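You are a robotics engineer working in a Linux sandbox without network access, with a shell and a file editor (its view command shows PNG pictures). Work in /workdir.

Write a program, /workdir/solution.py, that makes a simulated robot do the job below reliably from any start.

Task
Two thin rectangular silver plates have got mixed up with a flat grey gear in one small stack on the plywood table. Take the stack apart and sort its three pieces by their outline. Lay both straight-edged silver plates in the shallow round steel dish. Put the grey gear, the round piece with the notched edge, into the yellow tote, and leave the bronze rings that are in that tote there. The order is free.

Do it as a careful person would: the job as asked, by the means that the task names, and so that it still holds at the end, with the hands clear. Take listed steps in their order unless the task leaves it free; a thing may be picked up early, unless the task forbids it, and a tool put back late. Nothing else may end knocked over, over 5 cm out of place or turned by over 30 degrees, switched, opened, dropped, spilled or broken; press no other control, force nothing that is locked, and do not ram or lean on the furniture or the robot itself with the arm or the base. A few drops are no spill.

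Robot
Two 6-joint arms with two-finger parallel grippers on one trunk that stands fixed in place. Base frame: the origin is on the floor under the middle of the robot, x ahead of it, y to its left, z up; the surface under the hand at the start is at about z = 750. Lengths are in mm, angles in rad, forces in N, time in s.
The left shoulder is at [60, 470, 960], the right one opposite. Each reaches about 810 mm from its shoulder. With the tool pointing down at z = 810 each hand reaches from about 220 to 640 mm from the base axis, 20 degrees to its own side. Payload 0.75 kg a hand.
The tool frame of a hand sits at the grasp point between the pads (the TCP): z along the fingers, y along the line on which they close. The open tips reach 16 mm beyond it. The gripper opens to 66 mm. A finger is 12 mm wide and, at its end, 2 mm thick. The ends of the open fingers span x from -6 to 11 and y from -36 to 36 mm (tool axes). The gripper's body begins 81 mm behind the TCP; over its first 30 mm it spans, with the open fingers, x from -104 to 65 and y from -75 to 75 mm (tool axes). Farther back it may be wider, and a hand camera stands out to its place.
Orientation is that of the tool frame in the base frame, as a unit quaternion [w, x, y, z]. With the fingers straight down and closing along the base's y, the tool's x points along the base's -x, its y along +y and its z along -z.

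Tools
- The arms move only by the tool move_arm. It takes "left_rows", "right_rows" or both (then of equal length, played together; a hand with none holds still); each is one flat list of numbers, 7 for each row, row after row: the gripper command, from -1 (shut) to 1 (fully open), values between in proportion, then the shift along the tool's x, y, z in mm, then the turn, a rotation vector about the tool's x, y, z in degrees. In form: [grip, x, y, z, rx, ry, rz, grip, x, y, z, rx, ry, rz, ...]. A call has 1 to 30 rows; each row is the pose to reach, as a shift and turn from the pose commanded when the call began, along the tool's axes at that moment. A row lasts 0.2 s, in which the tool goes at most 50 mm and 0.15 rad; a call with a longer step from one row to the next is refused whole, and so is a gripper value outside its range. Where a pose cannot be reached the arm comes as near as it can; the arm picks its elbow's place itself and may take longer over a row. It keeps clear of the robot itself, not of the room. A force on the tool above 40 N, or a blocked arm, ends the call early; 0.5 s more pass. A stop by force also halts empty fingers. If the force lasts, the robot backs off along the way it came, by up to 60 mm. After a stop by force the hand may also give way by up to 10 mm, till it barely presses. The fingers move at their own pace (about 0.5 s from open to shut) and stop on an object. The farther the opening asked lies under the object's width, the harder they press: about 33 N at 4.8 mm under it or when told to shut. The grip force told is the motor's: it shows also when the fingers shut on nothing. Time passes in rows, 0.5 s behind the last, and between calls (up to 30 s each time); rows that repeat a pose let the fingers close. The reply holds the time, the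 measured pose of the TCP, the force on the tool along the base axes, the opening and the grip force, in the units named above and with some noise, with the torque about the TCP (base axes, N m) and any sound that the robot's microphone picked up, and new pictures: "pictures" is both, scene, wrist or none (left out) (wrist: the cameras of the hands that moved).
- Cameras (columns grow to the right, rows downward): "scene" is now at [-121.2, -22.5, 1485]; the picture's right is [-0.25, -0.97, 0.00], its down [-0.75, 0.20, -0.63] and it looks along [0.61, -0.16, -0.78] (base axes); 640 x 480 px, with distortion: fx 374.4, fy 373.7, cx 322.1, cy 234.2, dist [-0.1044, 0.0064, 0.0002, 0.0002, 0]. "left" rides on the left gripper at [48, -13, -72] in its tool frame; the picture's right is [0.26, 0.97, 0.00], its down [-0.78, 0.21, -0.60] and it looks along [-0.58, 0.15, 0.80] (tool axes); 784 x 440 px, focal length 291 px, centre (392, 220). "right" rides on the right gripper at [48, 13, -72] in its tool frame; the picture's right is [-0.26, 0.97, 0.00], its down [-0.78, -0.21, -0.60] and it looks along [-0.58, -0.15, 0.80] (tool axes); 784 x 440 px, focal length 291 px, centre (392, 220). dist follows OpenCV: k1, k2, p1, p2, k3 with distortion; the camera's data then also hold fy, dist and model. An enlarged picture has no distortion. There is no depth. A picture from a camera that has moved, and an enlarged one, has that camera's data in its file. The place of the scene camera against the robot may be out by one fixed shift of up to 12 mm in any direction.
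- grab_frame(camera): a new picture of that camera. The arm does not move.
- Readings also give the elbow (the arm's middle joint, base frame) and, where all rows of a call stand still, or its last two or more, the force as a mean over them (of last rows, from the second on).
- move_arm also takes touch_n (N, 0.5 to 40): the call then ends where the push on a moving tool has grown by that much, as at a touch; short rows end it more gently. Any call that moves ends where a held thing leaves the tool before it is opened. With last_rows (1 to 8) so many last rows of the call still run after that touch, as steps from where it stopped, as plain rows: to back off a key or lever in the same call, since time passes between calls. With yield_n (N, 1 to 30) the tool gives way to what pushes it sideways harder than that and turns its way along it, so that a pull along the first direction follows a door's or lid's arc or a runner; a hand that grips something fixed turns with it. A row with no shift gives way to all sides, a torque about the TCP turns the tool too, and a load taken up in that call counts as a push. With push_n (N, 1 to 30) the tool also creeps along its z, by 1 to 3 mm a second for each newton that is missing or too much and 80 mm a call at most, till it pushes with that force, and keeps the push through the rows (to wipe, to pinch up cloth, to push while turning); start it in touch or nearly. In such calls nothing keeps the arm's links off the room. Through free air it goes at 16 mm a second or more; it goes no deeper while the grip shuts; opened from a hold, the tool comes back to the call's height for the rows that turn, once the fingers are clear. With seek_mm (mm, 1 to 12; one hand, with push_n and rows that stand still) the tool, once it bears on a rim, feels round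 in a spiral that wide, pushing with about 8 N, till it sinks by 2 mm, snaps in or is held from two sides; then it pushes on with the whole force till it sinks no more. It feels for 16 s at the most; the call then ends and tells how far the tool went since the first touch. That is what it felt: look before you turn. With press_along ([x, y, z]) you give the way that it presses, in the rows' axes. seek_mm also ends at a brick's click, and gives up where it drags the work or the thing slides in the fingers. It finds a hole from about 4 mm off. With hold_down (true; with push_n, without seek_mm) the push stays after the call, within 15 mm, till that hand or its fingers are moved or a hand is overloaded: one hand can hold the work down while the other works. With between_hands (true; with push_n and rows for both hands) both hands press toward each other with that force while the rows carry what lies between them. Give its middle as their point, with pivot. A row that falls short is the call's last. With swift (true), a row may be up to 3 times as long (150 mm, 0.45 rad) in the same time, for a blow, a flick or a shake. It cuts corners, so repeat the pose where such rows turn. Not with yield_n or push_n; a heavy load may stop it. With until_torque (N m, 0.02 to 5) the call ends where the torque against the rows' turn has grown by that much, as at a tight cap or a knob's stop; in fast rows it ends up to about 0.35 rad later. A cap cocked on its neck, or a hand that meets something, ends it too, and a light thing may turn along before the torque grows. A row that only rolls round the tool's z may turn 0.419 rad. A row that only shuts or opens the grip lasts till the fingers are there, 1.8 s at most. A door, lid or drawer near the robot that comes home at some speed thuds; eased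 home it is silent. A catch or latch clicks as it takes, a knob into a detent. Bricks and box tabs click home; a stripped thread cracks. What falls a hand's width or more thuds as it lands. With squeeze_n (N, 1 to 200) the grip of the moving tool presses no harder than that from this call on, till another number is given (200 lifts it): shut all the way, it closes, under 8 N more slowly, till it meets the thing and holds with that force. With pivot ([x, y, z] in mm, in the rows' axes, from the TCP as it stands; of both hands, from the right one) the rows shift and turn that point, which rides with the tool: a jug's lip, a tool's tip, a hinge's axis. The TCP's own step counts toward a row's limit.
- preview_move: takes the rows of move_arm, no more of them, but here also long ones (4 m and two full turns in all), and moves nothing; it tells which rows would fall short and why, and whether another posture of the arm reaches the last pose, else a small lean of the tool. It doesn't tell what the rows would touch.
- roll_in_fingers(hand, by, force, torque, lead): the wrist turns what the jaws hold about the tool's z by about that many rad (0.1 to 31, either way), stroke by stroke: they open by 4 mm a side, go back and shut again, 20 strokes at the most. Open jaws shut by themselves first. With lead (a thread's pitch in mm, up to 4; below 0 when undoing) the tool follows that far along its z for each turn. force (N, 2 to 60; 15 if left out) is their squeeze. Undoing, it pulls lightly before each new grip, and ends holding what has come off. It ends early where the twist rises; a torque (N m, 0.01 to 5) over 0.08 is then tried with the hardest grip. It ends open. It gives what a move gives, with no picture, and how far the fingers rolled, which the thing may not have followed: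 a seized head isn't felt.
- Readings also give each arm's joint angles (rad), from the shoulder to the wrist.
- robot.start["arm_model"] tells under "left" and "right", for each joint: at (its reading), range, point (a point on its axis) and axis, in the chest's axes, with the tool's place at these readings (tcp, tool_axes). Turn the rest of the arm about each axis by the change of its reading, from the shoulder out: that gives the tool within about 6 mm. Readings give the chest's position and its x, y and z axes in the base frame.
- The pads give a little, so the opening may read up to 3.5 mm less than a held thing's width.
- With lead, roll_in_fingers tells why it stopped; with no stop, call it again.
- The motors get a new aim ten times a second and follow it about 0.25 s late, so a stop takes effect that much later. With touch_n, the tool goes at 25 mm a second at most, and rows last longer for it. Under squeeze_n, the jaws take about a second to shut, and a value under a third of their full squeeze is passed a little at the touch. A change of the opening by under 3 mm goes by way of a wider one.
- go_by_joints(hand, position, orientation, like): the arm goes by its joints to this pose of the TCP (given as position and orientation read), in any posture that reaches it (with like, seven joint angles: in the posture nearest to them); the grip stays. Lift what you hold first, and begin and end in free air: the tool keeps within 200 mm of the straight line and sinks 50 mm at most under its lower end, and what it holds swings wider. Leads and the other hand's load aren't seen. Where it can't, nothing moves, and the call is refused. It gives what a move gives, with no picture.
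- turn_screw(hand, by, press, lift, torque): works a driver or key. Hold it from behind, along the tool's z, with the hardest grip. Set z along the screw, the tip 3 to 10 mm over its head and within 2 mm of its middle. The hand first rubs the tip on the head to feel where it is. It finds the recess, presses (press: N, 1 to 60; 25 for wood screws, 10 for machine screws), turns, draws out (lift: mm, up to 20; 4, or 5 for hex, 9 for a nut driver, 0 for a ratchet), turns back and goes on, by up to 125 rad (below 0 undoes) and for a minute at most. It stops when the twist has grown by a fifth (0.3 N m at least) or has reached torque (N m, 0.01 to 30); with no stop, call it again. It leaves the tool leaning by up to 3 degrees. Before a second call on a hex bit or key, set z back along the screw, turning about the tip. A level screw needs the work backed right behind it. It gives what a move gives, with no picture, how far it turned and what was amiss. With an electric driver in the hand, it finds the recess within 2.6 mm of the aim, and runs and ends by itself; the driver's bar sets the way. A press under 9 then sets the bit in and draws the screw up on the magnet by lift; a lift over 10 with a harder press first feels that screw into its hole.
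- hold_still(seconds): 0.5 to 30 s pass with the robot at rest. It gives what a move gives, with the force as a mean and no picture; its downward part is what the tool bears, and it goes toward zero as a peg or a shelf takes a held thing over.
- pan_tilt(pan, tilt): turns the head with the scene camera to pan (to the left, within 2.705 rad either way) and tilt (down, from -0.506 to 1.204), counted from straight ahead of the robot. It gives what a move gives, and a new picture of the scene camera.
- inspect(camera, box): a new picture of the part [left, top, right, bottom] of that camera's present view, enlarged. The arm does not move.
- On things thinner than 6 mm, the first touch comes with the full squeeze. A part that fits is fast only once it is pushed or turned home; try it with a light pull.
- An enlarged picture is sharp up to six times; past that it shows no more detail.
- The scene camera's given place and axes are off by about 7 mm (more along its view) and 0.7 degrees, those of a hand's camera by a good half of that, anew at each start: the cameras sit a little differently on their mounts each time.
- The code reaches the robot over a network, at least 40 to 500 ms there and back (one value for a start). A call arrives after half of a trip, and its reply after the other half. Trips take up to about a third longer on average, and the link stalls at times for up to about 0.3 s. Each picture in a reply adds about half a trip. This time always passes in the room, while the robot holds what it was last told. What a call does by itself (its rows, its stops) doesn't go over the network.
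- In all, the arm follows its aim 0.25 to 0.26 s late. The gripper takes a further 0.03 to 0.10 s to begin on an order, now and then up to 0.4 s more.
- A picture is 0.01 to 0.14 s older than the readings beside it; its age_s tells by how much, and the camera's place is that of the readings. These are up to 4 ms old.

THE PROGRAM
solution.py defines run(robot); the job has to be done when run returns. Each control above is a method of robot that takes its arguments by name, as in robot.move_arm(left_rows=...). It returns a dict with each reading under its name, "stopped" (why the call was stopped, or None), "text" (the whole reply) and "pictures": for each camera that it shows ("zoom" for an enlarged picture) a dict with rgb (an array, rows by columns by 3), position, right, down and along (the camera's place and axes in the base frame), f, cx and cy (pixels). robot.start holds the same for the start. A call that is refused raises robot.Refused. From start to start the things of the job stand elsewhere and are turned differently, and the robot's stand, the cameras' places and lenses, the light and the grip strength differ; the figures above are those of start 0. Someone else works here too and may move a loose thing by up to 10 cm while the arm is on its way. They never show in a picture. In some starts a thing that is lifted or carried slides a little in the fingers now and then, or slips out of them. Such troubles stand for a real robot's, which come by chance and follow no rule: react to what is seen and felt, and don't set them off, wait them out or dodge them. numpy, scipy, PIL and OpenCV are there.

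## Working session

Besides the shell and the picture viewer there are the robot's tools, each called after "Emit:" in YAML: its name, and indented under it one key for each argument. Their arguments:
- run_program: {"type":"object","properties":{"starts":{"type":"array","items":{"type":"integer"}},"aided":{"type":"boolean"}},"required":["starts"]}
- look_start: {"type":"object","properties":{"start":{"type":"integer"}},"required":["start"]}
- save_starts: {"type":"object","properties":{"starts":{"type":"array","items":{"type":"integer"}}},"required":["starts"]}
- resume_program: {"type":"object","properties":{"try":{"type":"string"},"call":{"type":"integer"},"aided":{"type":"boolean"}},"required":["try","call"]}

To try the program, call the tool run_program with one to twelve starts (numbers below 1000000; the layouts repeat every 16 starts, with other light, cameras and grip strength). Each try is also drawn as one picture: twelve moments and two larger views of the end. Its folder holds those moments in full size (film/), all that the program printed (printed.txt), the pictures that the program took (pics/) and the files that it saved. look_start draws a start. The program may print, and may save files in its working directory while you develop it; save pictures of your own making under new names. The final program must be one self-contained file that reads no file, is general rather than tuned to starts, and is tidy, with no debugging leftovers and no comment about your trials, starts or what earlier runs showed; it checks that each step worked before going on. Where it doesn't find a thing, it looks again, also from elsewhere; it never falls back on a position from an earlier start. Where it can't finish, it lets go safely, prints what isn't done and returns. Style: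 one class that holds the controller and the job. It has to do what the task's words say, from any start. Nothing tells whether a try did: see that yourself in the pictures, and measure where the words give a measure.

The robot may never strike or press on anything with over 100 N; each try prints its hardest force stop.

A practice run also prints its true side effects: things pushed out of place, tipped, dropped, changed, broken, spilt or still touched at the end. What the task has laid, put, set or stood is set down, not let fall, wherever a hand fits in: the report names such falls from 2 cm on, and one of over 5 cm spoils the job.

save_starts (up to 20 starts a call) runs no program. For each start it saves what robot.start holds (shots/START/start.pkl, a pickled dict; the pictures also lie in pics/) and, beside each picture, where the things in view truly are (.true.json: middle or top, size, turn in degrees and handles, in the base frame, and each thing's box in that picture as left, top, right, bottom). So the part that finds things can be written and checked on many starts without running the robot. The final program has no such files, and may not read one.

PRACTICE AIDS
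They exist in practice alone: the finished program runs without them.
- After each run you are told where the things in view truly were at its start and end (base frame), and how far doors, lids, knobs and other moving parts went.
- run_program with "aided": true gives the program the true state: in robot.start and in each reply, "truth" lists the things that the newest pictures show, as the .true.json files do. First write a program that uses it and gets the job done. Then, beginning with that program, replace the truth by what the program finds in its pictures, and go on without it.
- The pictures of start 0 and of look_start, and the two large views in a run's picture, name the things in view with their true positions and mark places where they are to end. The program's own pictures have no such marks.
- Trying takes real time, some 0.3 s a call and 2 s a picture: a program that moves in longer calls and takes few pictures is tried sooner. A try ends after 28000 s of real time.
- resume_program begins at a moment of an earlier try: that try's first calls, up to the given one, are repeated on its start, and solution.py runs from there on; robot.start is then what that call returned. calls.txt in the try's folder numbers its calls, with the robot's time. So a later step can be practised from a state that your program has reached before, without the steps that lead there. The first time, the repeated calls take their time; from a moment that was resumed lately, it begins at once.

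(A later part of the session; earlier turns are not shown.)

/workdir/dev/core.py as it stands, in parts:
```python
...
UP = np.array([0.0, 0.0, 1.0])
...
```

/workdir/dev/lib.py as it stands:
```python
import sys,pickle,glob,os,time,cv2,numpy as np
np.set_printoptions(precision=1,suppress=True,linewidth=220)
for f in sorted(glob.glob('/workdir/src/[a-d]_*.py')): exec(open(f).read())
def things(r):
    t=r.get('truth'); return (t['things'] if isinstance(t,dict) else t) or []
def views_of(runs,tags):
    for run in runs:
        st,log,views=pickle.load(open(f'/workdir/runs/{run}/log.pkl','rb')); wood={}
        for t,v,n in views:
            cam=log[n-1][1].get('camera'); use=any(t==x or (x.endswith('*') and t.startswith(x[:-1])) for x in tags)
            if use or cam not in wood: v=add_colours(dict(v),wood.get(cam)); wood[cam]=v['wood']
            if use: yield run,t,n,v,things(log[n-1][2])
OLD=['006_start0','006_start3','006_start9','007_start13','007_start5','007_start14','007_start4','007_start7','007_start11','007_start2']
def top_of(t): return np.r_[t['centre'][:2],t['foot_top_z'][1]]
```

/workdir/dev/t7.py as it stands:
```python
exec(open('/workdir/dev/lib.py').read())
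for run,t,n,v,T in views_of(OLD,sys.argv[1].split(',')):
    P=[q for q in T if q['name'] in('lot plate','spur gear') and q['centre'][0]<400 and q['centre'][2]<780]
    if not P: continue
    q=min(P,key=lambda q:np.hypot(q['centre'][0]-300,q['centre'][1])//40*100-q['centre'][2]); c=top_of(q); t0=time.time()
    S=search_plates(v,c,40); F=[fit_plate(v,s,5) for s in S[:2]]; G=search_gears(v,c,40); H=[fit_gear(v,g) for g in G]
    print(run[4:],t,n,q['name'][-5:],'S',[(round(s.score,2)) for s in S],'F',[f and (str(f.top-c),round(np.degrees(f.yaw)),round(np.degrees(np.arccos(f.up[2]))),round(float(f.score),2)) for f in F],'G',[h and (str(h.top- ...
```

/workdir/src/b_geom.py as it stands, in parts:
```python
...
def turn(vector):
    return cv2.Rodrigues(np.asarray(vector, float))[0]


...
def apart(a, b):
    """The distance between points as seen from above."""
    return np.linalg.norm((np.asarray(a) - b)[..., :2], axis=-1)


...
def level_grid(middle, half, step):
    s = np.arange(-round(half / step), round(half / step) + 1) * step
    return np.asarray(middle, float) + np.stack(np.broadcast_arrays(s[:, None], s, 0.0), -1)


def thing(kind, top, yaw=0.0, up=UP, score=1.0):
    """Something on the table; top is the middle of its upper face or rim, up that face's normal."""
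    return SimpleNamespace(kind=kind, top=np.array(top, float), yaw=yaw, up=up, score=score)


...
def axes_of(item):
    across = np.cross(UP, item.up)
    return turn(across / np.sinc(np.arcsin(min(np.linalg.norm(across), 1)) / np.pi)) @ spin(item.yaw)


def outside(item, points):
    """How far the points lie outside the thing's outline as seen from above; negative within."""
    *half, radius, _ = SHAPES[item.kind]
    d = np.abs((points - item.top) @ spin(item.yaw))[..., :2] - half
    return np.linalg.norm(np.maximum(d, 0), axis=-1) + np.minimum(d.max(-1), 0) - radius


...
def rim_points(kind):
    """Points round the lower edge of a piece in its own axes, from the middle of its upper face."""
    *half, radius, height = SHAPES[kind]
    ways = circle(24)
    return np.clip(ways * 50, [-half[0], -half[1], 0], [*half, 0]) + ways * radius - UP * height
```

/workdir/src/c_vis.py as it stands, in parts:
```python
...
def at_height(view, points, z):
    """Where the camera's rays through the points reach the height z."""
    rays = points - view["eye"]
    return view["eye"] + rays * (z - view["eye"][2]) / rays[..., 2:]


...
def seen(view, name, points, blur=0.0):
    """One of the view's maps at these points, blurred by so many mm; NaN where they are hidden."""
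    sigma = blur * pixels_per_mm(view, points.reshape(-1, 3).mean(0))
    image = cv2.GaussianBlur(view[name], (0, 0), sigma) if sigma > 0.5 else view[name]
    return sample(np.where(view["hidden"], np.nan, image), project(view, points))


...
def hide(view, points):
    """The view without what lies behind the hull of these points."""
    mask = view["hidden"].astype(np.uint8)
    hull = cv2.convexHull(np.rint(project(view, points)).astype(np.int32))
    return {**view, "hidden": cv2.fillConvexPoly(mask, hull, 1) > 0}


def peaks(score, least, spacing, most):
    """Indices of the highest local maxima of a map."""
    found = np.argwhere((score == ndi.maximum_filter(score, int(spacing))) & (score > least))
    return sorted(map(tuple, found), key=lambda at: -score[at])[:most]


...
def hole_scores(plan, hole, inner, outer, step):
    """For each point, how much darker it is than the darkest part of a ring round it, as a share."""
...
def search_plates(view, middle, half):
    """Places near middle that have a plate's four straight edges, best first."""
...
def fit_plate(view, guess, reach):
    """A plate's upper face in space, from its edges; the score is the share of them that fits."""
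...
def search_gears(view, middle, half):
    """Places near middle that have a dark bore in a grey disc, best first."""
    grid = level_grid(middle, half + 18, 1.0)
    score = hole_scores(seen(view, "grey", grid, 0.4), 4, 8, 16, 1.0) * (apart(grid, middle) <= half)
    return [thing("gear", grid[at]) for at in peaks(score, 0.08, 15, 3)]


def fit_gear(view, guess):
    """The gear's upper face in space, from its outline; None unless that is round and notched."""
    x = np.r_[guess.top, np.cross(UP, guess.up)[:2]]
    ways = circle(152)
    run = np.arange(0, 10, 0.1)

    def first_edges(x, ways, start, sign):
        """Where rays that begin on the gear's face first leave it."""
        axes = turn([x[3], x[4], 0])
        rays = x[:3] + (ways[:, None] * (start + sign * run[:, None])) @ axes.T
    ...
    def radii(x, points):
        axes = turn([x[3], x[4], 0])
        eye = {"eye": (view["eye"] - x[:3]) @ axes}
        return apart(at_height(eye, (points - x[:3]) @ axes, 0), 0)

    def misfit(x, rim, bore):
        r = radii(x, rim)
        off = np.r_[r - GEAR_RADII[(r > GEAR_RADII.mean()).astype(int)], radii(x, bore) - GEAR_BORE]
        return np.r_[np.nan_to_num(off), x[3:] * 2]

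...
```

```bash
cd /workdir && python - <<'E'
s=open('/workdir/src/c_vis.py').read()
old=s[s.index("    r = radii(x, rim)\n    fits ="):]
new='''    r = np.nan_to_num(radii(x, rim))
    outline = 1.0 * (np.abs(r - GEAR_RADII[1]) < 0.8) - 1.0 * (np.abs(r - GEAR_RADII[0]) < 0.8)
    notched = min(2 * np.abs(np.fft.rfft(outline))[12:30].max() / len(ways), 1)
    return thing("gear", x[:3], 0.0, turn([x[3], x[4], 0]) @ UP, notched) if notched > 0.35 else None
'''
s=s.replace(old,new).replace('from its outline; None unless that is round and notched."""','with the share of its outline that is notched; None if it is no gear."""')
open('/workdir/src/c_vis.py','w').write(s)
E
python dev/t7.py scene_piece | sed 's/ S .* G / G /' ; python dev/t7.py 'hover,plate*,gear*' | cut -c1-230
```

```text
start0 scene_piece 5 plate G [None] 0.2
start0 scene_piece 41  gear G [('[-7.2 -5.9  0.8]', '[1.2 1.4]', 0.87), None] 0.2
start3 scene_piece 5 plate G [None] 0.2
start3 scene_piece 44  gear G [('[-6.5 -2.3 -5.5]', '[ 1.3 -0.2]', 0.64), None] 0.2
start9 scene_piece 5 plate G [None] 0.2
start9 scene_piece 45  gear G [('[-4.2 -7.2  9.1]', '[ 1.1 -1. ]', 0.79), None] 0.2
start9 scene_piece 84 plate G [] 0.2
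start13 scene_piece 5 plate G [None] 0.2
start5 scene_piece 5 plate G [None] 0.2
start14 scene_piece 5 plate G [None] 0.2
start14 scene_piece 45  gear G [('[-5.5 -4.7  0.6]', '[1.2 0.1]', 0.73), None] 0.2
start14 scene_piece 86 plate G [None] 0.2
start4 scene_piece 5 plate G [None] 0.2
start4 scene_piece 46 plate G [('[ 0.5  4.6 -3.5]', '[0.9 0.5]', 0.4), None, None] 0.2
start4 scene_piece 92 plate G [None] 0.2
start7 scene_piece 5 plate G [None] 0.2
start7 scene_piece 45  gear G [('[3.5 4.1 0.4]', '[1.3 0.8]', 0.76), None] 0.2
start7 scene_piece 86 plate G [None] 0.2
start11 scene_piece 5 plate G [None] 0.2
start2 scene_piece 5 plate G [None, None] 0.2
start2 scene_piece 45  gear G [('[24.7 13.6 -1.4]', '[-0.1 -0.7]', 0.72), None] 0.2
start0 plate0 9 plate S [1.0] F [('[-4.6 -1.5  2.6]', 0, 4, 0.99)] G [None] 0.2
start0 plate1 11 plate S [1.0] F [('[-1.3  1.3  3.1]', 0, 0, 1.0)] G [None] 0.2
start0 plate2 14 plate S [0.99] F [('[-1.1  0.7  3.3]', 0, 1, 1.0)] G [None] 0.2
start0 gear0 46  gear S [0.67] F [('[ -3.4   5.7 -10.6]', -2, 1, 0.72)] G [('[-3.1  2.3  0.5]', '[ 3.2 -2.3]', 0.91)] 0.2
start0 gear1 48  gear S [0.6] F [('[ -1.9   5.9 -10.9]', -2, 0, 0.71)] G [('[-1.8  2.3  0.6]', '[ 1.7 -1.8]', 0.94)] 0.2
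start0 gear2 51  gear S [0.58] F [('[ -1.3   5.1 -10.9]', -2, 1, 0.7)] G [('[-1.2  1.4  0.8]', '[ 1.  -2.5]', 0.91)] 0.2
start3 plate0 9 plate S [0.99] F [('[ 4.1  0.5 -2.6]', -1, 2, 0.99)] G [None] 0.2
start3 plate1 11 plate S [1.0] F [('[ 1.8  0.9 -2.1]', -1, 1, 1.0)] G [None] 0.2
start3 plate2 14 plate S [0.99] F [('[ 2.5  0.7 -1.8]', -1, 1, 1.0)] G [None] 0.2
start3 gear0 49  gear S [0.66] F [('[ -7.   12.8 -10.4]', 2, 1, 0.73)] G [('[-5.6  8.2  0.7]', '[ 3.7 -3.9]', 0.86)] 0.2
start3 gear1 51  gear S [0.62] F [('[ 30.6   4.4 -11.6]', 2, 25, 0.71)] G [('[26.4  1.4 -1.4]', '[-25.2   2.5]', 0.8)] 0.2
start9 plate0 9 plate S [0.99] F [('[-0.8 -7.   1.2]', -2, 3, 0.99)] G [None] 0.2
start9 plate1 11 plate S [0.95] F [('[-2.3 -5.6  1.2]', 178, 1, 1.0)] G [None] 0.2
start9 plate2 14 plate S [0.99] F [('[-1.4 -5.9  1.6]', -2, 0, 1.0)] G [None] 0.2
start9 gear0 50  gear S [0.66] F [('[  6.9   0.1 -16.7]', 2, 5, 0.74)] G [('[ 6.6 -1.4 -6.1]', '[-3.1  1. ]', 0.84)] 0.2
start9 gear1 52  gear S [0.51] F [('[  1.9   4.2 -16.2]', 2, 1, 0.71)] G [('[ 2.4  1.8 -4.8]', '[ 0.9 -1.7]', 0.84)] 0.2
start9 gear2 55  gear S [0.35] F [None] G [('[ 1.9  1.1 -4. ]', '[ 0.5 -0.7]', 0.78)] 0.2
start9 plate0 87 plate S [1.0] F [('[-2.4 -5.6  1.3]', 178, 0, 1.0)] G [None] 0.2
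start9 plate1 89 plate S [0.99] F [('[-2.1 -6.4  1.3]', 178, 1, 1.0)] G [None] 0.2
start9 plate2 92 plate S [0.99] F [('[-1.7 -6.5  1.3]', 178, 0, 1.0)] G [None] 0.2
start13 hover 8 plate S [1.0] F [('[-9.8 -0.9 -0.4]', -1, 3, 0.95)] G [None] 0.2
start13 plate0 10 plate S [0.99] F [('[-5.4 -1.9  0.1]', -1, 3, 1.0)] G [None, None] 0.2
start13 plate1 12 plate S [1.0, 0.31] F [('[-2.1  0.5  0.3]', -1, 0, 1.0), ('[11.8 -0.1  0.3]', -1, 10, 0.3)] G [None] 0.2
start13 plate2 15 plate S [1.0, 0.32] F [('[-1.3  0.   0.1]', -1, 0, 1.0), ('[ 9.2 -0.1  0.8]', -1, 6, 0.42)] G [None] 0.2
start5 hover 8 plate S [1.0] F [('[ 0.5 14.8  1.4]', 1, 3, 1.0)] G [None] 0.2
start5 plate0 10 plate S [1.0] F [('[ 6.  12.5 -2.5]', 1, 2, 0.99)] G [None] 0.2
start5 plate1 12 plate S [1.0] F [('[ 6.2 10.  -2.6]', 1, 0, 0.98)] G [None] 0.2
start5 plate2 15 plate S [0.99] F [('[ 6.8  9.6 -2.6]', 1, 0, 1.0)] G [None] 0.2
start14 hover 8 plate S [1.0] F [('[-6.3 -9.2 -4.5]', 2, 4, 1.0)] G [] 0.2
start14 plate0 10 plate S [0.98] F [('[-5.5 -3.8  0.8]', 2, 4, 0.99)] G [None] 0.2
start14 plate1 12 plate S [0.97] F [('[-1.9  0.2  1. ]', 3, 0, 1.0)] G [None] 0.2
start14 plate2 15 plate S [0.97] F [('[-1.3 -0.4  1.1]', 3, 0, 1.0)] G [None] 0.2
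start14 hover 49  gear S [0.66] F [('[ 4.5  9.5 -6.4]', 174, 11, 0.57)] G [('[ 5.6  4.6 -3.8]', '[-0.3 -1. ]', 0.92)] 0.2
start14 gear0 51  gear S [0.63] F [('[  0.8   4.9 -11.6]', 175, 1, 0.73)] G [('[ 1.7  0.1 -0.6]', '[ 1.3 -0.6]', 0.84)] 0.2
start14 gear1 53  gear S [0.59] F [('[ -0.4   5.9 -11.8]', 175, 0, 0.72)] G [('[ 0.5  0.7 -0.5]', '[ 1.6 -1.7]', 0.83)] 0.2
start14 gear2 56  gear S [0.56] F [('[  0.4   5.4 -12. ]', 175, 0, 0.7)] G [('[ 1.2  0.2 -0.4]', '[ 0.3 -2.2]', 0.8)] 0.2
start14 hover 89 plate S [1.0] F [('[-2.4 -0.4  2.2]', 2, 0, 1.0)] G [] 0.2
start14 plate0 90 plate S [1.0] F [('[-2.2 -0.2  1.7]', 2, 0, 1.0)] G [None] 0.2
start14 plate1 92 plate S [1.0] F [('[-1.6  0.1  1.5]', 3, 0, 1.0)] G [None, None] 0.2
start14 plate2 95 plate S [1.0] F [('[-0.7  0.   1.4]', 3, 0, 1.0)] G [None] 0.2
start4 hover 8 plate S [0.99] F [('[ 2.8 13.9 -6.7]', 1, 3, 0.99)] G [] 0.2
start4 plate0 10 plate S [0.99] F [('[ 7.2 19.  -3.8]', 1, 3, 0.99)] G [None, None] 0.3
start4 plate1 12 plate S [0.98] F [('[ 7.8 17.1 -4. ]', 1, 3, 1.0)] G [None, None] 0.2
start4 plate2 15 plate S [0.74] F [('[ 8.4 15.8 -3.7]', 1, 4, 0.9)] G [None, None] 0.2
start4 hover 50 plate S [0.81, 0.33, 0.33] F [('[-6.6 -4.7  0.9]', 176, 3, 0.78), ('[-4.4  8.9  2.6]', 168, 22, 0.33)] G [('[-3.1 15.4 -2.8]', '[ 1.5 -2.6]', 0.5)] 0.2
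start4 gear0 52 plate S [0.8, 0.34] F [('[-2.8  2.1 -0.5]', 176, 3, 0.75), ('[ 0.  17.4 15. ]', 173, 23, 0.3)] G [('[ 0.9 23.  -6.6]', '[ 0.4 -1.9]', 0.5)] 0.2
start4 gear1 54 plate S [0.83, 0.3] F [('[-2.6  1.8 -1. ]', 176, 2, 0.78), ('[ 22.4  16.6 -17.7]', 86, 9, 0.48)] G [('[ 1.2 23.1 -7.3]', '[ 0.4 -1.4]', 0.52), None] 0.2
start4 gear2 57 plate S [0.77, 0.3] F [('[-2.5  2.7 -0.6]', 176, 2, 0.73), None] G [None] 0.2
start4 hover 95 plate S [1.0] F [('[ 6.8 18.3 -3.5]', 2, 3, 1.0)] G [None] 0.2
start4 plate0 96 plate S [1.0] F [('[ 6.9 18.5 -3.6]', 2, 3, 1.0)] G [None, None] 0.2
start4 plate1 98 plate S [1.0] F [('[ 7.5 16.8 -4. ]', 2, 4, 1.0)] G [None, None] 0.2
start4 plate2 101 plate S [0.72] F [('[ 8.2 15.5 -3.7]', 2, 4, 0.89)] G [None, None] 0.2
start7 hover 8 plate S [0.97] F [('[-1.6 -8.4  6.8]', 1, 2, 1.0)] G [] 0.2
start7 plate0 10 plate S [1.0] F [('[ 1.  -3.6  0.6]', 1, 3, 0.97)] G [None] 0.2
start7 plate1 12 plate S [1.0] F [('[-1.7 -3.6  0.6]', 1, 1, 1.0)] G [None] 0.2
start7 plate2 15 plate S [1.0] F [('[-1.3 -3.4  0.8]', 1, 0, 1.0)] G [None] 0.2
start7 hover 49  gear S [0.74] F [('[ -9.2   8.2 -12.3]', 1, 0, 0.75)] G [('[-8.6  6.7 -0.9]', '[-0.6 -1.7]', 0.92), None] 0.2
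start7 gear0 51  gear S [0.71] F [('[ -1.1  10.1 -11.5]', 1, 1, 0.72)] G [('[-0.4  8.7 -0.7]', '[ 0.8 -1.9]', 0.85)] 0.2
start7 gear1 53  gear S [0.69] F [('[ -1.8  10.  -12.2]', 1, 0, 0.72)] G [('[-1.   8.4 -0.6]', '[ 2.  -1.5]', 0.89)] 0.2
start7 gear2 56  gear S [0.57] F [('[ -2.    9.5 -12.3]', 1, 0, 0.72)] G [('[-1.1  8.  -0.5]', '[ 1.9 -1.3]', 0.85)] 0.2
start7 hover 89 plate S [1.0] F [('[-1.5 -2.9  1.2]', 1, 0, 1.0)] G [] 0.1
start7 plate0 90 plate S [1.0] F [('[-1.2 -2.8  1. ]', 1, 0, 1.0)] G [None] 0.2
start7 plate1 92 plate S [1.0] F [('[-1.3 -3.2  0.5]', 1, 0, 1.0)] G [None] 0.2
start7 plate2 95 plate S [1.0] F [('[-0.8 -3.5  0.8]', 1, 0, 1.0)] G [None] 0.2
start11 hover 8 plate S [1.0] F [('[-1.8  4.6 -1.6]', 174, 2, 0.99)] G [] 0.2
start11 plate0 10 plate S [0.99] F [('[-0.2  1.4  0. ]', 174, 2, 1.0)] G [None] 0.2
start11 plate1 12 plate S [0.97] F [('[ 1.4  2.8 -0.5]', 174, 1, 1.0)] G [None] 0.2
start11 plate2 15 plate S [0.94] F [('[ 1.8  2.5 -0.2]', 174, 0, 1.0)] G [None] 0.2
start2 hover 8 plate S [0.99] F [('[ 1.2  3.  -4.4]', 2, 0, 1.0)] G [] 0.2
start2 plate0 10 plate S [0.99] F [('[ 2.1  1.3 -1.7]', 2, 1, 1.0)] G [None] 0.2
start2 plate1 12 plate S [0.98] F [('[ 1.4  1.2 -1.9]', 2, 1, 1.0)] G [None] 0.2
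start2 plate2 15 plate S [0.97] F [('[ 2.2  0.8 -1.7]', 2, 0, 1.0)] G [None] 0.2
start2 hover 49  gear S [0.69] F [('[-0.3 -2.6 -8. ]', 2, 1, 0.75)] G [('[ 0.5 -6.2  4. ]', '[ 0.2 -0.1]', 0.86)] 0.2
start2 gear0 51  gear S [0.65] F [('[  3.4   3.7 -10.5]', 2, 2, 0.74)] G [('[4.3 0.4 0.9]', '[1.9 0.3]', 0.87)] 0.2
start2 gear1 53  gear S [0.61] F [('[  2.4   5.4 -10.5]', 2, 0, 0.74)] G [('[3.4 1.6 1.2]', '[ 2.7 -0.9]', 0.91)] 0.2
start2 gear2 56  gear S [0.55] F [('[  2.2   5.2 -10.8]', 2, 1, 0.72)] G [('[3.3 1.3 1.3]', '[ 1.3 -1.5]', 0.88)] 0.2
```

```bash
cd /workdir/src && cat >> c_vis.py <<'E'


def find_pieces(view, middle, half):
    """The plates and the gear that the picture shows near middle, the most fully seen first."""
    fits = [fit_gear(view, guess) for guess in search_gears(view, middle, half)]
    fits += [fit_plate(view, guess, 5) for guess in search_plates(view, middle, half)]
    pieces = []
    for fit in sorted(filter(None, fits), key=lambda fit: -fit.score):
        twin = any(p.kind == fit.kind and apart(at_height(view, fit.top, p.top[2]), p.top) < 16 for p in pieces)
        if not twin and fit.score > (0.55 if fit.kind == "plate" else 0.35) and fit.up[2] > 0.7:
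            pieces.append(fit)
    return pieces


# ---- finding the containers

def silhouette(view, container, points):
    """How far the camera's rays through the points pass outside the container's colour."""
    depths = (0, 16, 32, 48) if container.kind == "tote" else (0,)
    return np.min([outside(container, at_height(view, points, container.top[2] - d)) + 0.08 * d for d in depths], 0)


def fit_container(view, guess, half):
    """The dish or tote within half of the guess; the score is the share of it that was seen. None if absent."""
    step = 2.5
    grid = level_grid(guess.top, half + 150, step)
    blue = np.nan_to_num(seen(view, "blue", grid, 0.8), nan=-1)
    if guess.kind == "tote":
        vote = np.clip((0.76 - blue) / 0.12, -1, 1) * (blue >= 0)
        vote[ndi.binary_fill_holes(vote > 0) & (vote < 0)] = 0
        yaws, full = np.radians(np.arange(-90, 90, 6)), 30000
    else:
        vote = np.clip((blue - 1.13) / 0.1, -1, 1) * (blue >= 0)
        beside_wood = ndi.distance_transform_edt(~ndi.binary_opening(vote < -0.5)) * step < 15
        vote *= (vote < 0) | beside_wood
        yaws, full = [0.0], 6000
    vote *= step ** 2 / full
    offsets, away = level_grid([0, 0, 0], 130, step), apart(grid, guess.top)
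    scores = np.array([
        cv2.filter2D(vote, -1, 1.0 * (outside(thing(guess.kind, [0, 0, 0], guess.yaw + yaw), offsets) < 0),
                     borderType=cv2.BORDER_CONSTANT) - 0.02 * abs(yaw) - 0.02 * away / half - (away > half)
        for yaw in yaws])
    k, *at = np.unravel_index(scores.argmax(), scores.shape)
    start = np.r_[grid[tuple(at)], guess.yaw + yaws[k]]
    near = (vote != 0) & (apart(grid, start[:3]) < 170)
    points, votes = grid[near], vote[near]

    def covered(x):
        return votes @ (0.5 - 0.5 * np.tanh(silhouette(view, thing(guess.kind, x[:3], x[3]), points) / 1.5))

    def cost(x):
        return 0.002 * ((x[2] - guess.top[2]) / 6) ** 2 + 0.002 * (x[3] - start[3]) ** 2 - covered(x)

    simplex = np.vstack([start, start + np.diag([6, 6, 3, 0.06])])
    x = minimize(cost, start, method="Nelder-Mead", options=dict(initial_simplex=simplex, xatol=0.1, fatol=1e-4)).x
    return thing(guess.kind, x[:3], x[3], score=covered(x)) if covered(x) > 0.15 else None


def find_rings(view, tote):
    grid = level_grid(tote.top - UP * (SHAPES["tote"][3] - HOLLOWS["tote"][2] - SHAPES["ring"][3]), 125, 1.0)
    score = hole_scores(seen(view, "light", grid, 0.5), 5, 8.5, 12, 1.0)
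    bronze = ndi.uniform_filter(1.0 * (seen(view, "blue", grid) < 1.1), 21) > 0.6
    score = ndi.gaussian_filter(score, 1) * bronze * (outside(tote, grid) < -15)
    return [thing("ring", grid[at], score=float(score[at])) for at in peaks(score, 0.25, 31, 12)]


def table_area(view, grid):
    """Which points of a level grid lie on the plywood top, and which of these are bare."""
    bare = np.abs(seen(view, "blue", grid, 1.0) - 0.97) < 0.17
    parts, _ = ndi.label(ndi.binary_opening(bare, iterations=2))
    sizes = np.bincount(parts.ravel(), minlength=2)[1:]
    area = np.zeros(bare.shape, np.uint8)
    if sizes.max() > 0:
        cells = np.argwhere(np.isin(parts, 1 + np.flatnonzero(sizes > 0.15 * sizes.max())))
        cv2.fillConvexPoly(area, cv2.convexHull(cells[:, ::-1].astype(np.int32)), 1)
    return ndi.binary_erosion(area, iterations=2), bare
E
cd /workdir && cat > dev/t8.py <<'E'
exec(open('/workdir/dev/lib.py').read())
for run,t,n,v,T in views_of(OLD,['survey','end','scene_tote']):
    out=[]; t0=time.time(); R=[]
    for kind,name,z in (('dish','steel parts dish',792),('tote','odd parts tote',800)):
        if t=='scene_tote' and kind=='dish': continue
        q=[q for q in T if q['name']==name]
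        f=fit_container(v,thing(kind,[450,0,z]),400)
        if f and q:
            q=q[0]; out.append((kind,str(at_height(v,f.top,z)-top_of(q))[:-5],round(f.top[2]-z),round((np.degrees(f.yaw)-q['yaw']+90)%180-90) if kind=='tote' else 0,round(float(f.score),2)))
            if kind=='tote':
                f.top=at_height(v,f.top,z); B=np.array([top_of(b) for b in T if b['name']=='bronze bush']); off=f.top-top_of(q)
                R=[(round(r.score,2),round(float(apart(B+off,r.top).min()),1)) for r in find_rings(v,f)]
        else: out.append((kind,f))
    print(run[4:],t,n,out,R,round(time.time()-t0,1))
E
python dev/t8.py
```

```text
start0 survey 4 [('dish', '[-7.4 -4.8 ', 8, 0, 0.86), ('tote', '[-1.3 -7.3 ', 9, 1, 1.17)] [(0.72, 2.8), (0.67, 63.9), (0.64, 2.2), (0.64, 1.4), (0.6, 61.3), (0.58, 69.6), (0.26, 50.2)] 0.8
start0 survey 40 [('dish', '[-7.3 -4.2 ', 8, 0, 0.86), ('tote', '[-1.3 -7.3 ', 9, 1, 1.17)] [(0.73, 2.8), (0.67, 63.9), (0.65, 1.4), (0.65, 2.2), (0.6, 61.3), (0.59, 69.6), (0.27, 50.2)] 0.9
start0 scene_tote 42 [('tote', '[-1.6 -7.6 ', 10, 1, 1.18)] [(0.75, 2.8), (0.72, 2.2), (0.7, 63.9), (0.7, 2.2), (0.69, 68.8), (0.69, 61.3), (0.3, 50.2)] 0.8Traceback (most recent call last):
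  File "/workdir/dev/t8.py", line 12, in <module>
    R=[(round(r.score,2),round(float(apart(B+off,r.top).min()),1)) for r in find_rings(v,f)]
                                           ~^~~~
ValueError: operands could not be broadcast together with shapes (0,) (3,) 
```

```bash
cd /workdir && cat > dev/t9.py <<'E'
exec(open('/workdir/dev/lib.py').read())
for run,t,n,v,T in views_of(OLD,['over_*','mid_*','low_*','after_*']):
    kind,name,z=('dish','steel parts dish',792) if 'plate' in t else ('tote','odd parts tote',800); pk=t.split('_')[1]
    q=[q for q in T if q['name']==name][0]; t0=time.time(); held=None
    if not t.startswith('after'):
        A=v['tool']; g=thing(pk,v['tip']-A[:,2]*(4 if pk=='plate' else 8),np.arctan2(A[1,0],A[0,0]),-A[:,2])
        held=fit_plate(v,g,3) if pk=='plate' else fit_gear(v,g)
        if held: 
            pts=held.top+np.vstack([rim_points(pk),rim_points(pk)*[1,1,0]])*1.08@axes_of(held).T; v=hide(v,pts)
    f=fit_container(v,thing(kind,top_of(q)+[60,-50,0],np.radians(q['yaw'])),130); R=''
    P=[p for p in T if p['name'] in('lot plate','spur gear')]; ref=min((top_of(p) for p in P),key=lambda p:np.linalg.norm(p-v['tip']))
    off=held.top-ref if held else np.zeros(3)
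    if f and kind=='tote':
        B=np.array([top_of(b) for b in T if b['name']=='bronze bush']); R=[(round(r.score,2),str((r.top-(B+off)[apart(B+off,r.top).argmin()])[:2])) for r in find_rings(v,f)]
    print(run[4:],t,n,'held',held and (str((held.top-v['tip'])@v['tool']),round(float(held.score),2)),f and (str(f.top-top_of(q)-off),round((np.degrees(f.yaw)-q['yaw']+90)%180-90) if kind=='tote' else 0,round(float(f.score),2)),R,round(time.time()-t0,1))
E
python dev/t9.py
```

```text
start0 over_plate 25 held ('[ 2.1  0.  -3.2]', 0.66) ('[-1.6  0.3  0.7]', 0, 0.32)  0.1
start0 mid_plate 28 held ('[ 2.   0.  -2.4]', 0.78) ('[-1.   0.3  1.5]', 0, 0.41)  0.1
start0 low_plate 30 held None ('[0.8 2.1 1.8]', 0, 0.27)  0.0
start0 after_plate 37 held None ('[-2.3  0.9  4.4]', 0, 0.56)  0.0
start3 over_plate 25 held ('[ 0.5  0.1 -4.4]', 0.81) ('[-1.5 -0.1  2. ]', 0, 0.32)  0.0
start3 mid_plate 28 held ('[ 0.5  0.1 -4.6]', 0.8) ('[-1.6 -0.3  1.2]', 0, 0.39)  0.0
start3 low_plate 30 held ('[ 0.5  0.  -4.4]', 0.78) ('[-1.4 -0.1  1.2]', 0, 0.29)  0.0
start3 after_plate 40 held None ('[0.5 0.8 0.3]', 0, 0.55)  0.0
start9 over_plate 25 held ('[ 0.8  0.3 -3. ]', 0.53) ('[-1.3  0.3  4.2]', 0, 0.34)  0.0
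start9 mid_plate 28 held ('[ 0.5  0.  -5.2]', 0.68) ('[-0.8  0.1  1.3]', 0, 0.33)  0.0
start9 low_plate 30 held ('[ 0.5 -0.1 -5. ]', 0.77) ('[-0.7  0.9  1.4]', 0, 0.21)  0.0
start9 after_plate 41 held None ('[-1.1 -2.3  2.2]', 0, 0.47)  0.0
start9 over_gear 65 held None ('[1.3 1.7 2.5]', 2, 0.46) [(0.74, '[1.3 5.7]'), (0.61, '[3.3 1.7]'), (0.59, '[ 4.3 -1.3]')] 0.3
start9 mid_gear 68 held None ('[1.4 1.7 0.9]', 2, 0.46) [(0.71, '[1.4 5.7]'), (0.66, '[3.4 1.7]'), (0.61, '[ 4.4 -2.3]')] 0.3
start9 low_gear 70 held ('[  4.5  -0.4 -11.6]', 0.49) ('[-0.9  2.2  6.7]', 2, 0.45) [(0.65, '[-0.9  4.2]'), (0.65, '[0.1 0.2]'), (0.6, '[-3.9  1.2]'), (0.54, '[ 0.1 -4.8]')] 0.3
start9 after_gear 80 held None ('[1.6 2.3 3.3]', 2, 0.74) [(0.72, '[1.6 6.3]'), (0.69, '[-0.4  0.3]'), (0.61, '[ 1.6 -1.7]'), (0.59, '[3.6 3.3]'), (0.56, '[ 4.6 -0.7]')] 0.4
start9 over_plate 103 held None ('[ 0.7 -3.1  2.9]', 0, 0.39)  0.0
start9 mid_plate 106 held ('[ 1.7 -0.1 -3.9]', 0.82) ('[0.6 0.4 7.3]', 0, 0.35)  0.0
start9 low_plate 108 held None ('[ 2.2 -3.8  3.7]', 0, 0.31)  0.0
start9 after_plate 117 held None ('[ 0.5 -2.8  3.4]', 0, 0.52)  0.0
start14 over_plate 27 held ('[ 1.6 -0.  -4.1]', 0.82) ('[0.6 0.  1.7]', 0, 0.29)  0.0
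start14 mid_plate 30 held ('[ 1.5  0.  -4.2]', 0.78) ('[1.5 0.2 0.5]', 0, 0.38)  0.0
start14 low_plate 32 held ('[ 1.6 -0.1 -3.8]', 0.7) ('[3.2 1.3 0.2]', 0, 0.27)  0.0
start14 after_plate 41 held None ('[-0.4 -2.2  2.5]', 0, 0.52)  0.0
start14 over_gear 65 held ('[ 0.7 -0.2 -9.2]', 0.73) ('[-2.3 -1.8  3.8]', -6, 0.58) [(0.75, '[-7.3 -3.8]'), (0.72, '[-3.3 -7.8]'), (0.59, '[-5.3 -0.8]'), (0.54, '[-1.3  2.2]')] 0.3
start14 mid_gear 68 held ('[ 0.6 -0.2 -9.1]', 0.76) ('[-1.7 -2.3  3.5]', -5, 0.54) [(0.74, '[-7.7 -5.3]'), (0.64, '[-4.7 -1.3]'), (0.52, '[-1.7  1.7]')] 0.3
start14 low_gear 70 held ('[ 0.9 -0.3 -9.6]', 0.8) ('[-1.6 -0.3  1.4]', -4, 0.48) [(0.67, '[-6.6 -4.3]'), (0.63, '[-4.6 -1.3]'), (0.48, '[-0.6  1.7]')] 0.3
start14 after_gear 82 held None ('[-0.9 -1.3  4.4]', -6, 0.78) [(0.71, '[-5.9 -3.3]'), (0.71, '[-1.9 -8.3]'), (0.62, '[ 1.1 -4.3]'), (0.58, '[-2.9 -0.3]'), (0.55, '[0.1 2.7]'), (0.48, '[4.1 0.7]')] 0.4
start14 over_plate 106 held None ('[-2.2 -1.2  2.6]', 0, 0.42)  0.0
start14 mid_plate 109 held None ('[-1.  -0.7  2.4]', 0, 0.34)  0.0
start14 low_plate 111 held None ('[-0.5 -0.2  2.5]', 0, 0.31)  0.0
start14 after_plate 120 held None ('[-3.9 -1.9  2.8]', 0, 0.6)  0.0
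start4 over_plate 27 held None ('[-1.4 11.  -1.7]', 0, 0.35)  0.0
start4 mid_plate 30 held None ('[ 0.  10.2 -1.9]', 0, 0.28)  0.0
start4 low_plate 32 held None ('[ 2.6 10.4 -1.7]', 0, 0.23)  0.0
start4 after_plate 42 held None ('[-3.  11.5 -1.3]', 0, 0.52)  0.0
start4 over_gear 68 held None ('[-61.8  -9.3   7.8]', -13, 0.32) [(0.55, '[-0.8  3.7]')] 0.3
start4 mid_gear 71 held None ('[ 2.3 14.6 -0.4]', -2, 0.23) [(0.61, '[-0.7  1.6]')] 0.4
start4 low_gear 73 held None ('[ 8.1 -1.8 -1.1]', -4, 0.26) [(0.52, '[-0.9  2.2]'), (0.42, '[2.1 0.2]')] 0.3
start4 after_gear 88 held None ('[1.6 0.7 4.3]', -4, 0.56) [(0.66, '[ 0.6 -1.3]'), (0.54, '[-2.4  3.7]')] 0.3
start4 over_plate 112 held None ('[-1.4 11.8  1.5]', 0, 0.39)  0.0
start4 mid_plate 115 held None ('[-0.5 11.3  0.7]', 0, 0.25)  0.0
start4 low_plate 117 held None None  0.0
start4 after_plate 127 held None ('[-4.1 11.9  1.1]', 0, 0.57)  0.0
start7 over_plate 26 held ('[ 0.5 -0.  -4.3]', 0.84) ('[0.1 0.5 1.1]', 0, 0.27)  0.0
start7 mid_plate 29 held ('[ 0.5 -0.  -4.3]', 0.83) ('[-0.6 -0.6  1.4]', 0, 0.35)  0.1
start7 low_plate 31 held ('[ 0.4 -0.1 -4. ]', 0.55) ('[0.6 1.  0.8]', 0, 0.25)  0.0
start7 after_plate 41 held None ('[ 0.6 -3.2  1.4]', 0, 0.53)  0.0
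start7 over_gear 65 held None ('[-0.7  2.6  4.2]', 1, 0.48) [(0.75, '[-1.7  2.6]'), (0.7, '[1.3 5.6]'), (0.63, '[-0.7  1.6]'), (0.54, '[3.3 3.6]')] 0.3
start7 mid_gear 68 held None ('[-0.2  3.7  2.6]', 1, 0.52) [(0.75, '[1.8 4.7]'), (0.67, '[-1.2  3.7]'), (0.56, '[-0.2  1.7]'), (0.52, '[2.8 4.7]')] 0.4
start7 low_gear 70 held ('[ 0.7  1.  -2.9]', 0.61) ('[-1.8 -3.6  6.7]', 2, 0.57) [(0.79, '[-0.8 -3.6]'), (0.67, '[-2.8 -4.6]'), (0.65, '[-2.8 -4.6]'), (0.36, '[-0.8 -3.6]')] 0.3
start7 after_gear 82 held None ('[-0.1  2.1  5.7]', 0, 0.79) [(0.75, '[-1.1  3.1]'), (0.74, '[-0.1  4.1]'), (0.68, '[0.9 5.1]'), (0.58, '[0.9 2.1]'), (0.58, '[-0.1  2.1]'), (0.44, '[3.9 5.1]')] 0.4
start7 over_plate 108 held ('[ 0.5 -0.1 -3.9]', 0.83) ('[-1.6  0.1  1.1]', 0, 0.34)  0.0
start7 mid_plate 111 held ('[ 0.5 -0.1 -4. ]', 0.81) ('[-0.8 -0.   1.1]', 0, 0.41)  0.0
start7 low_plate 113 held ('[ 0.6  0.  -4.3]', 0.63) ('[-1.6  0.1  1.3]', 0, 0.31)  0.0
start7 after_plate 123 held None ('[-0.4 -3.3  1.7]', 0, 0.58)  0.0
start2 over_plate 26 held ('[ 1.3  0.1 -4.1]', 0.8) ('[0.5 0.7 1.7]', 0, 0.29)  0.0
start2 mid_plate 29 held ('[ 1.3  0.1 -4.1]', 0.76) ('[0.1 0.5 1. ]', 0, 0.36)  0.0
start2 low_plate 31 held ('[ 1.3  0.1 -3.7]', 0.72) ('[1.3 0.8 2.2]', 0, 0.29)  0.0
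start2 after_plate 41 held None ('[2.  0.1 0.2]', 0, 0.54)  0.0
start2 over_gear 65 held ('[ 0.5 -0.6 -8.4]', 0.48) ('[-6.6 -0.1  9.8]', 1, 0.5) [(0.59, '[-2.6  0.9]')] 0.3
start2 mid_gear 68 held ('[ 3.  -0.4 -9.5]', 0.84) ('[-3.   1.   8.2]', 2, 0.55) [(0.6, '[1. 1.]'), (0.55, '[-4.  3.]')] 0.4
start2 low_gear 70 held ('[ 2.9 -0.4 -9.8]', 0.99) ('[-1.5  0.8  6.7]', 1, 0.56) [(0.6, '[-0.5 -0.2]'), (0.58, '[-3.5  2.8]'), (0.41, '[-1.5 -0.2]')] 0.4
start2 after_gear 79 held None ('[-1.1 -0.7  5.8]', 2, 0.76) [(0.71, '[0.9 1.3]'), (0.69, '[-2.1 -0.7]'), (0.66, '[-2.1  1.3]'), (0.65, '[-0.1 -1.7]'), (0.56, '[3.9 0.3]')] 0.4
```

```bash
cd /workdir; ls; ls src dev runs; cat src/a_head.py; cat src/b_geom.py
```

```text
dev
m0.png
m1.png
pics
runs
shots
solution.py
src
start0
dev:
arm.py
base.py
collect.py
core.py
exp1.py
exp2.py
kin.py
lib.py
maps.py
mont.py
rec.py
t1.py
t2.py
t3.py
t4.py
t5.py
t6.py
t7.py
t8.py
t9.py
tips.py
views.py
views2.py
vis.py

runs:
002_start0
003_start1
004_start3
005_start0
006_start0
006_start3
006_start9
007_start10
007_start11
007_start13
007_start14
007_start2
007_start4
007_start5
007_start7
008_start5
009_start11
009_start5

src:
a_head.py
b_geom.py
c_vis.py
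"""Sorts a stack of two plates and a gear: the plates into the steel dish, the gear into the yellow tote.

The scene camera tells what lies where. The hand camera then measures each piece and each container
just before the fingers go down. Lengths are in mm, angles in rad.
"""
import itertools
from types import SimpleNamespace

import cv2
import numpy as np
from scipy import ndimage as ndi
from scipy.optimize import least_squares, minimize
from scipy.spatial.transform import Rotation

HANDS = ("left", "right")
JOINTS = [0, 1, 3, 4, 5, 6]
UP = np.array([0.0, 0.0, 1.0])
DOWN = np.diag([-1.0, 1.0, -1.0])
TIP = np.array([1.35, 0.0, 16.0])
OPEN = 66.0
TABLE = 750.0
CORNERS = np.array([[1, 1, 0], [-1, 1, 0], [-1, -1, 0], [1, -1, 0]]) / 2
PLATE_FACE = np.array([68.0, 34.6, 0.0])
GEAR_RADII = np.array([20.3, 23.6])
GEAR_BORE = 4.9

# Each kind is a rounded rectangle: half sides of its core, radius round that, height.
SHAPES = {"plate": (35, 18, 0, 5), "gear": (0, 0, 24, 12), "ring": (0, 0, 14, 12), "dish": (0, 0, 75, 42),
          "tote": (69, 94, 6, 50), "other": (0, 0, 32, 45), "deck": (200, 600, 0, 80)}
# Containers: thickness of the wall at the rim, its inward slope, height of the floor.
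HOLLOWS = {"dish": (3, 0.43, 13.5), "tote": (6, 0.06, 4)}
HOMES = {"plate": "dish", "gear": "tote"}


# ---- geometry

def turn(vector):
    return cv2.Rodrigues(np.asarray(vector, float))[0]


def turn_of(matrix):
    return Rotation.from_matrix(matrix).as_rotvec()


def spin(angle):
    return turn([0.0, 0.0, angle])


def unit(v):
    return v / np.linalg.norm(v, axis=-1, keepdims=True)


def apart(a, b):
    """The distance between points as seen from above."""
    return np.linalg.norm((np.asarray(a) - b)[..., :2], axis=-1)


def circle(count):
    angles = np.arange(count) * 2 * np.pi / count
    return np.stack([np.cos(angles), np.sin(angles), np.zeros(count)], -1)


def level_grid(middle, half, step):
    s = np.arange(-round(half / step), round(half / step) + 1) * step
    return np.asarray(middle, float) + np.stack(np.broadcast_arrays(s[:, None], s, 0.0), -1)


def thing(kind, top, yaw=0.0, up=UP, score=1.0):
    """Something on the table; top is the middle of its upper face or rim, up that face's normal."""
    return SimpleNamespace(kind=kind, top=np.array(top, float), yaw=yaw, up=up, score=score)


def shifted(item, shift):
    return thing(item.kind, item.top + shift, item.yaw, item.up, item.score)


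def axes_of(item):
    across = np.cross(UP, item.up)
    return turn(across / np.sinc(np.arcsin(min(np.linalg.norm(across), 1)) / np.pi)) @ spin(item.yaw)


def outside(item, points):
    """How far the points lie outside the thing's outline as seen from above; negative within."""
    *half, radius, _ = SHAPES[item.kind]
    d = np.abs((points - item.top) @ spin(item.yaw))[..., :2] - half
    return np.linalg.norm(np.maximum(d, 0), axis=-1) + np.minimum(d.max(-1), 0) - radius


def clearance(items, points):
    """The least gap between the things and each set of points."""
    least = np.full(points.shape[:-2], 30.0)
    for item in items:
        side, above = outside(item, points), points[..., 2] - item.top[2]
        if item.kind in HOLLOWS:
            wall, slope, _ = HOLLOWS[item.kind]
            side = np.maximum(side, -side - wall + slope * np.minimum(above, 0))
        least = np.minimum(least, np.maximum(side, above).min(-1))
    return least


def gripper_points(openings):
    """Corners of the fingers and of the gripper's body in tool axes, from the point between the tips."""
    points = [(x, y, -97) for x in (-104, -20, 65) for y in (-75, 0, 75)]
    for opening, side, h in itertools.product(openings, (-1, 1), (0, 6, 12, 20, 30, 45, 60, 80)):
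        thick = 1.6 + 0.36 * h if h < 45 else 40
        points += [(x, side * (opening / 2 + y), -h) for x in (-5 - 0.19 * h, 0, 5 + 0.22 * h) for y in (0, thick)]
    return np.array(points, float)


def rim_points(kind):
    """Points round the lower edge of a piece in its own axes, from the middle of its upper face."""
    *half, radius, height = SHAPES[kind]
    ways = circle(24)
    return np.clip(ways * 50, [-half[0], -half[1], 0], [*half, 0]) + ways * radius - UP * height
```

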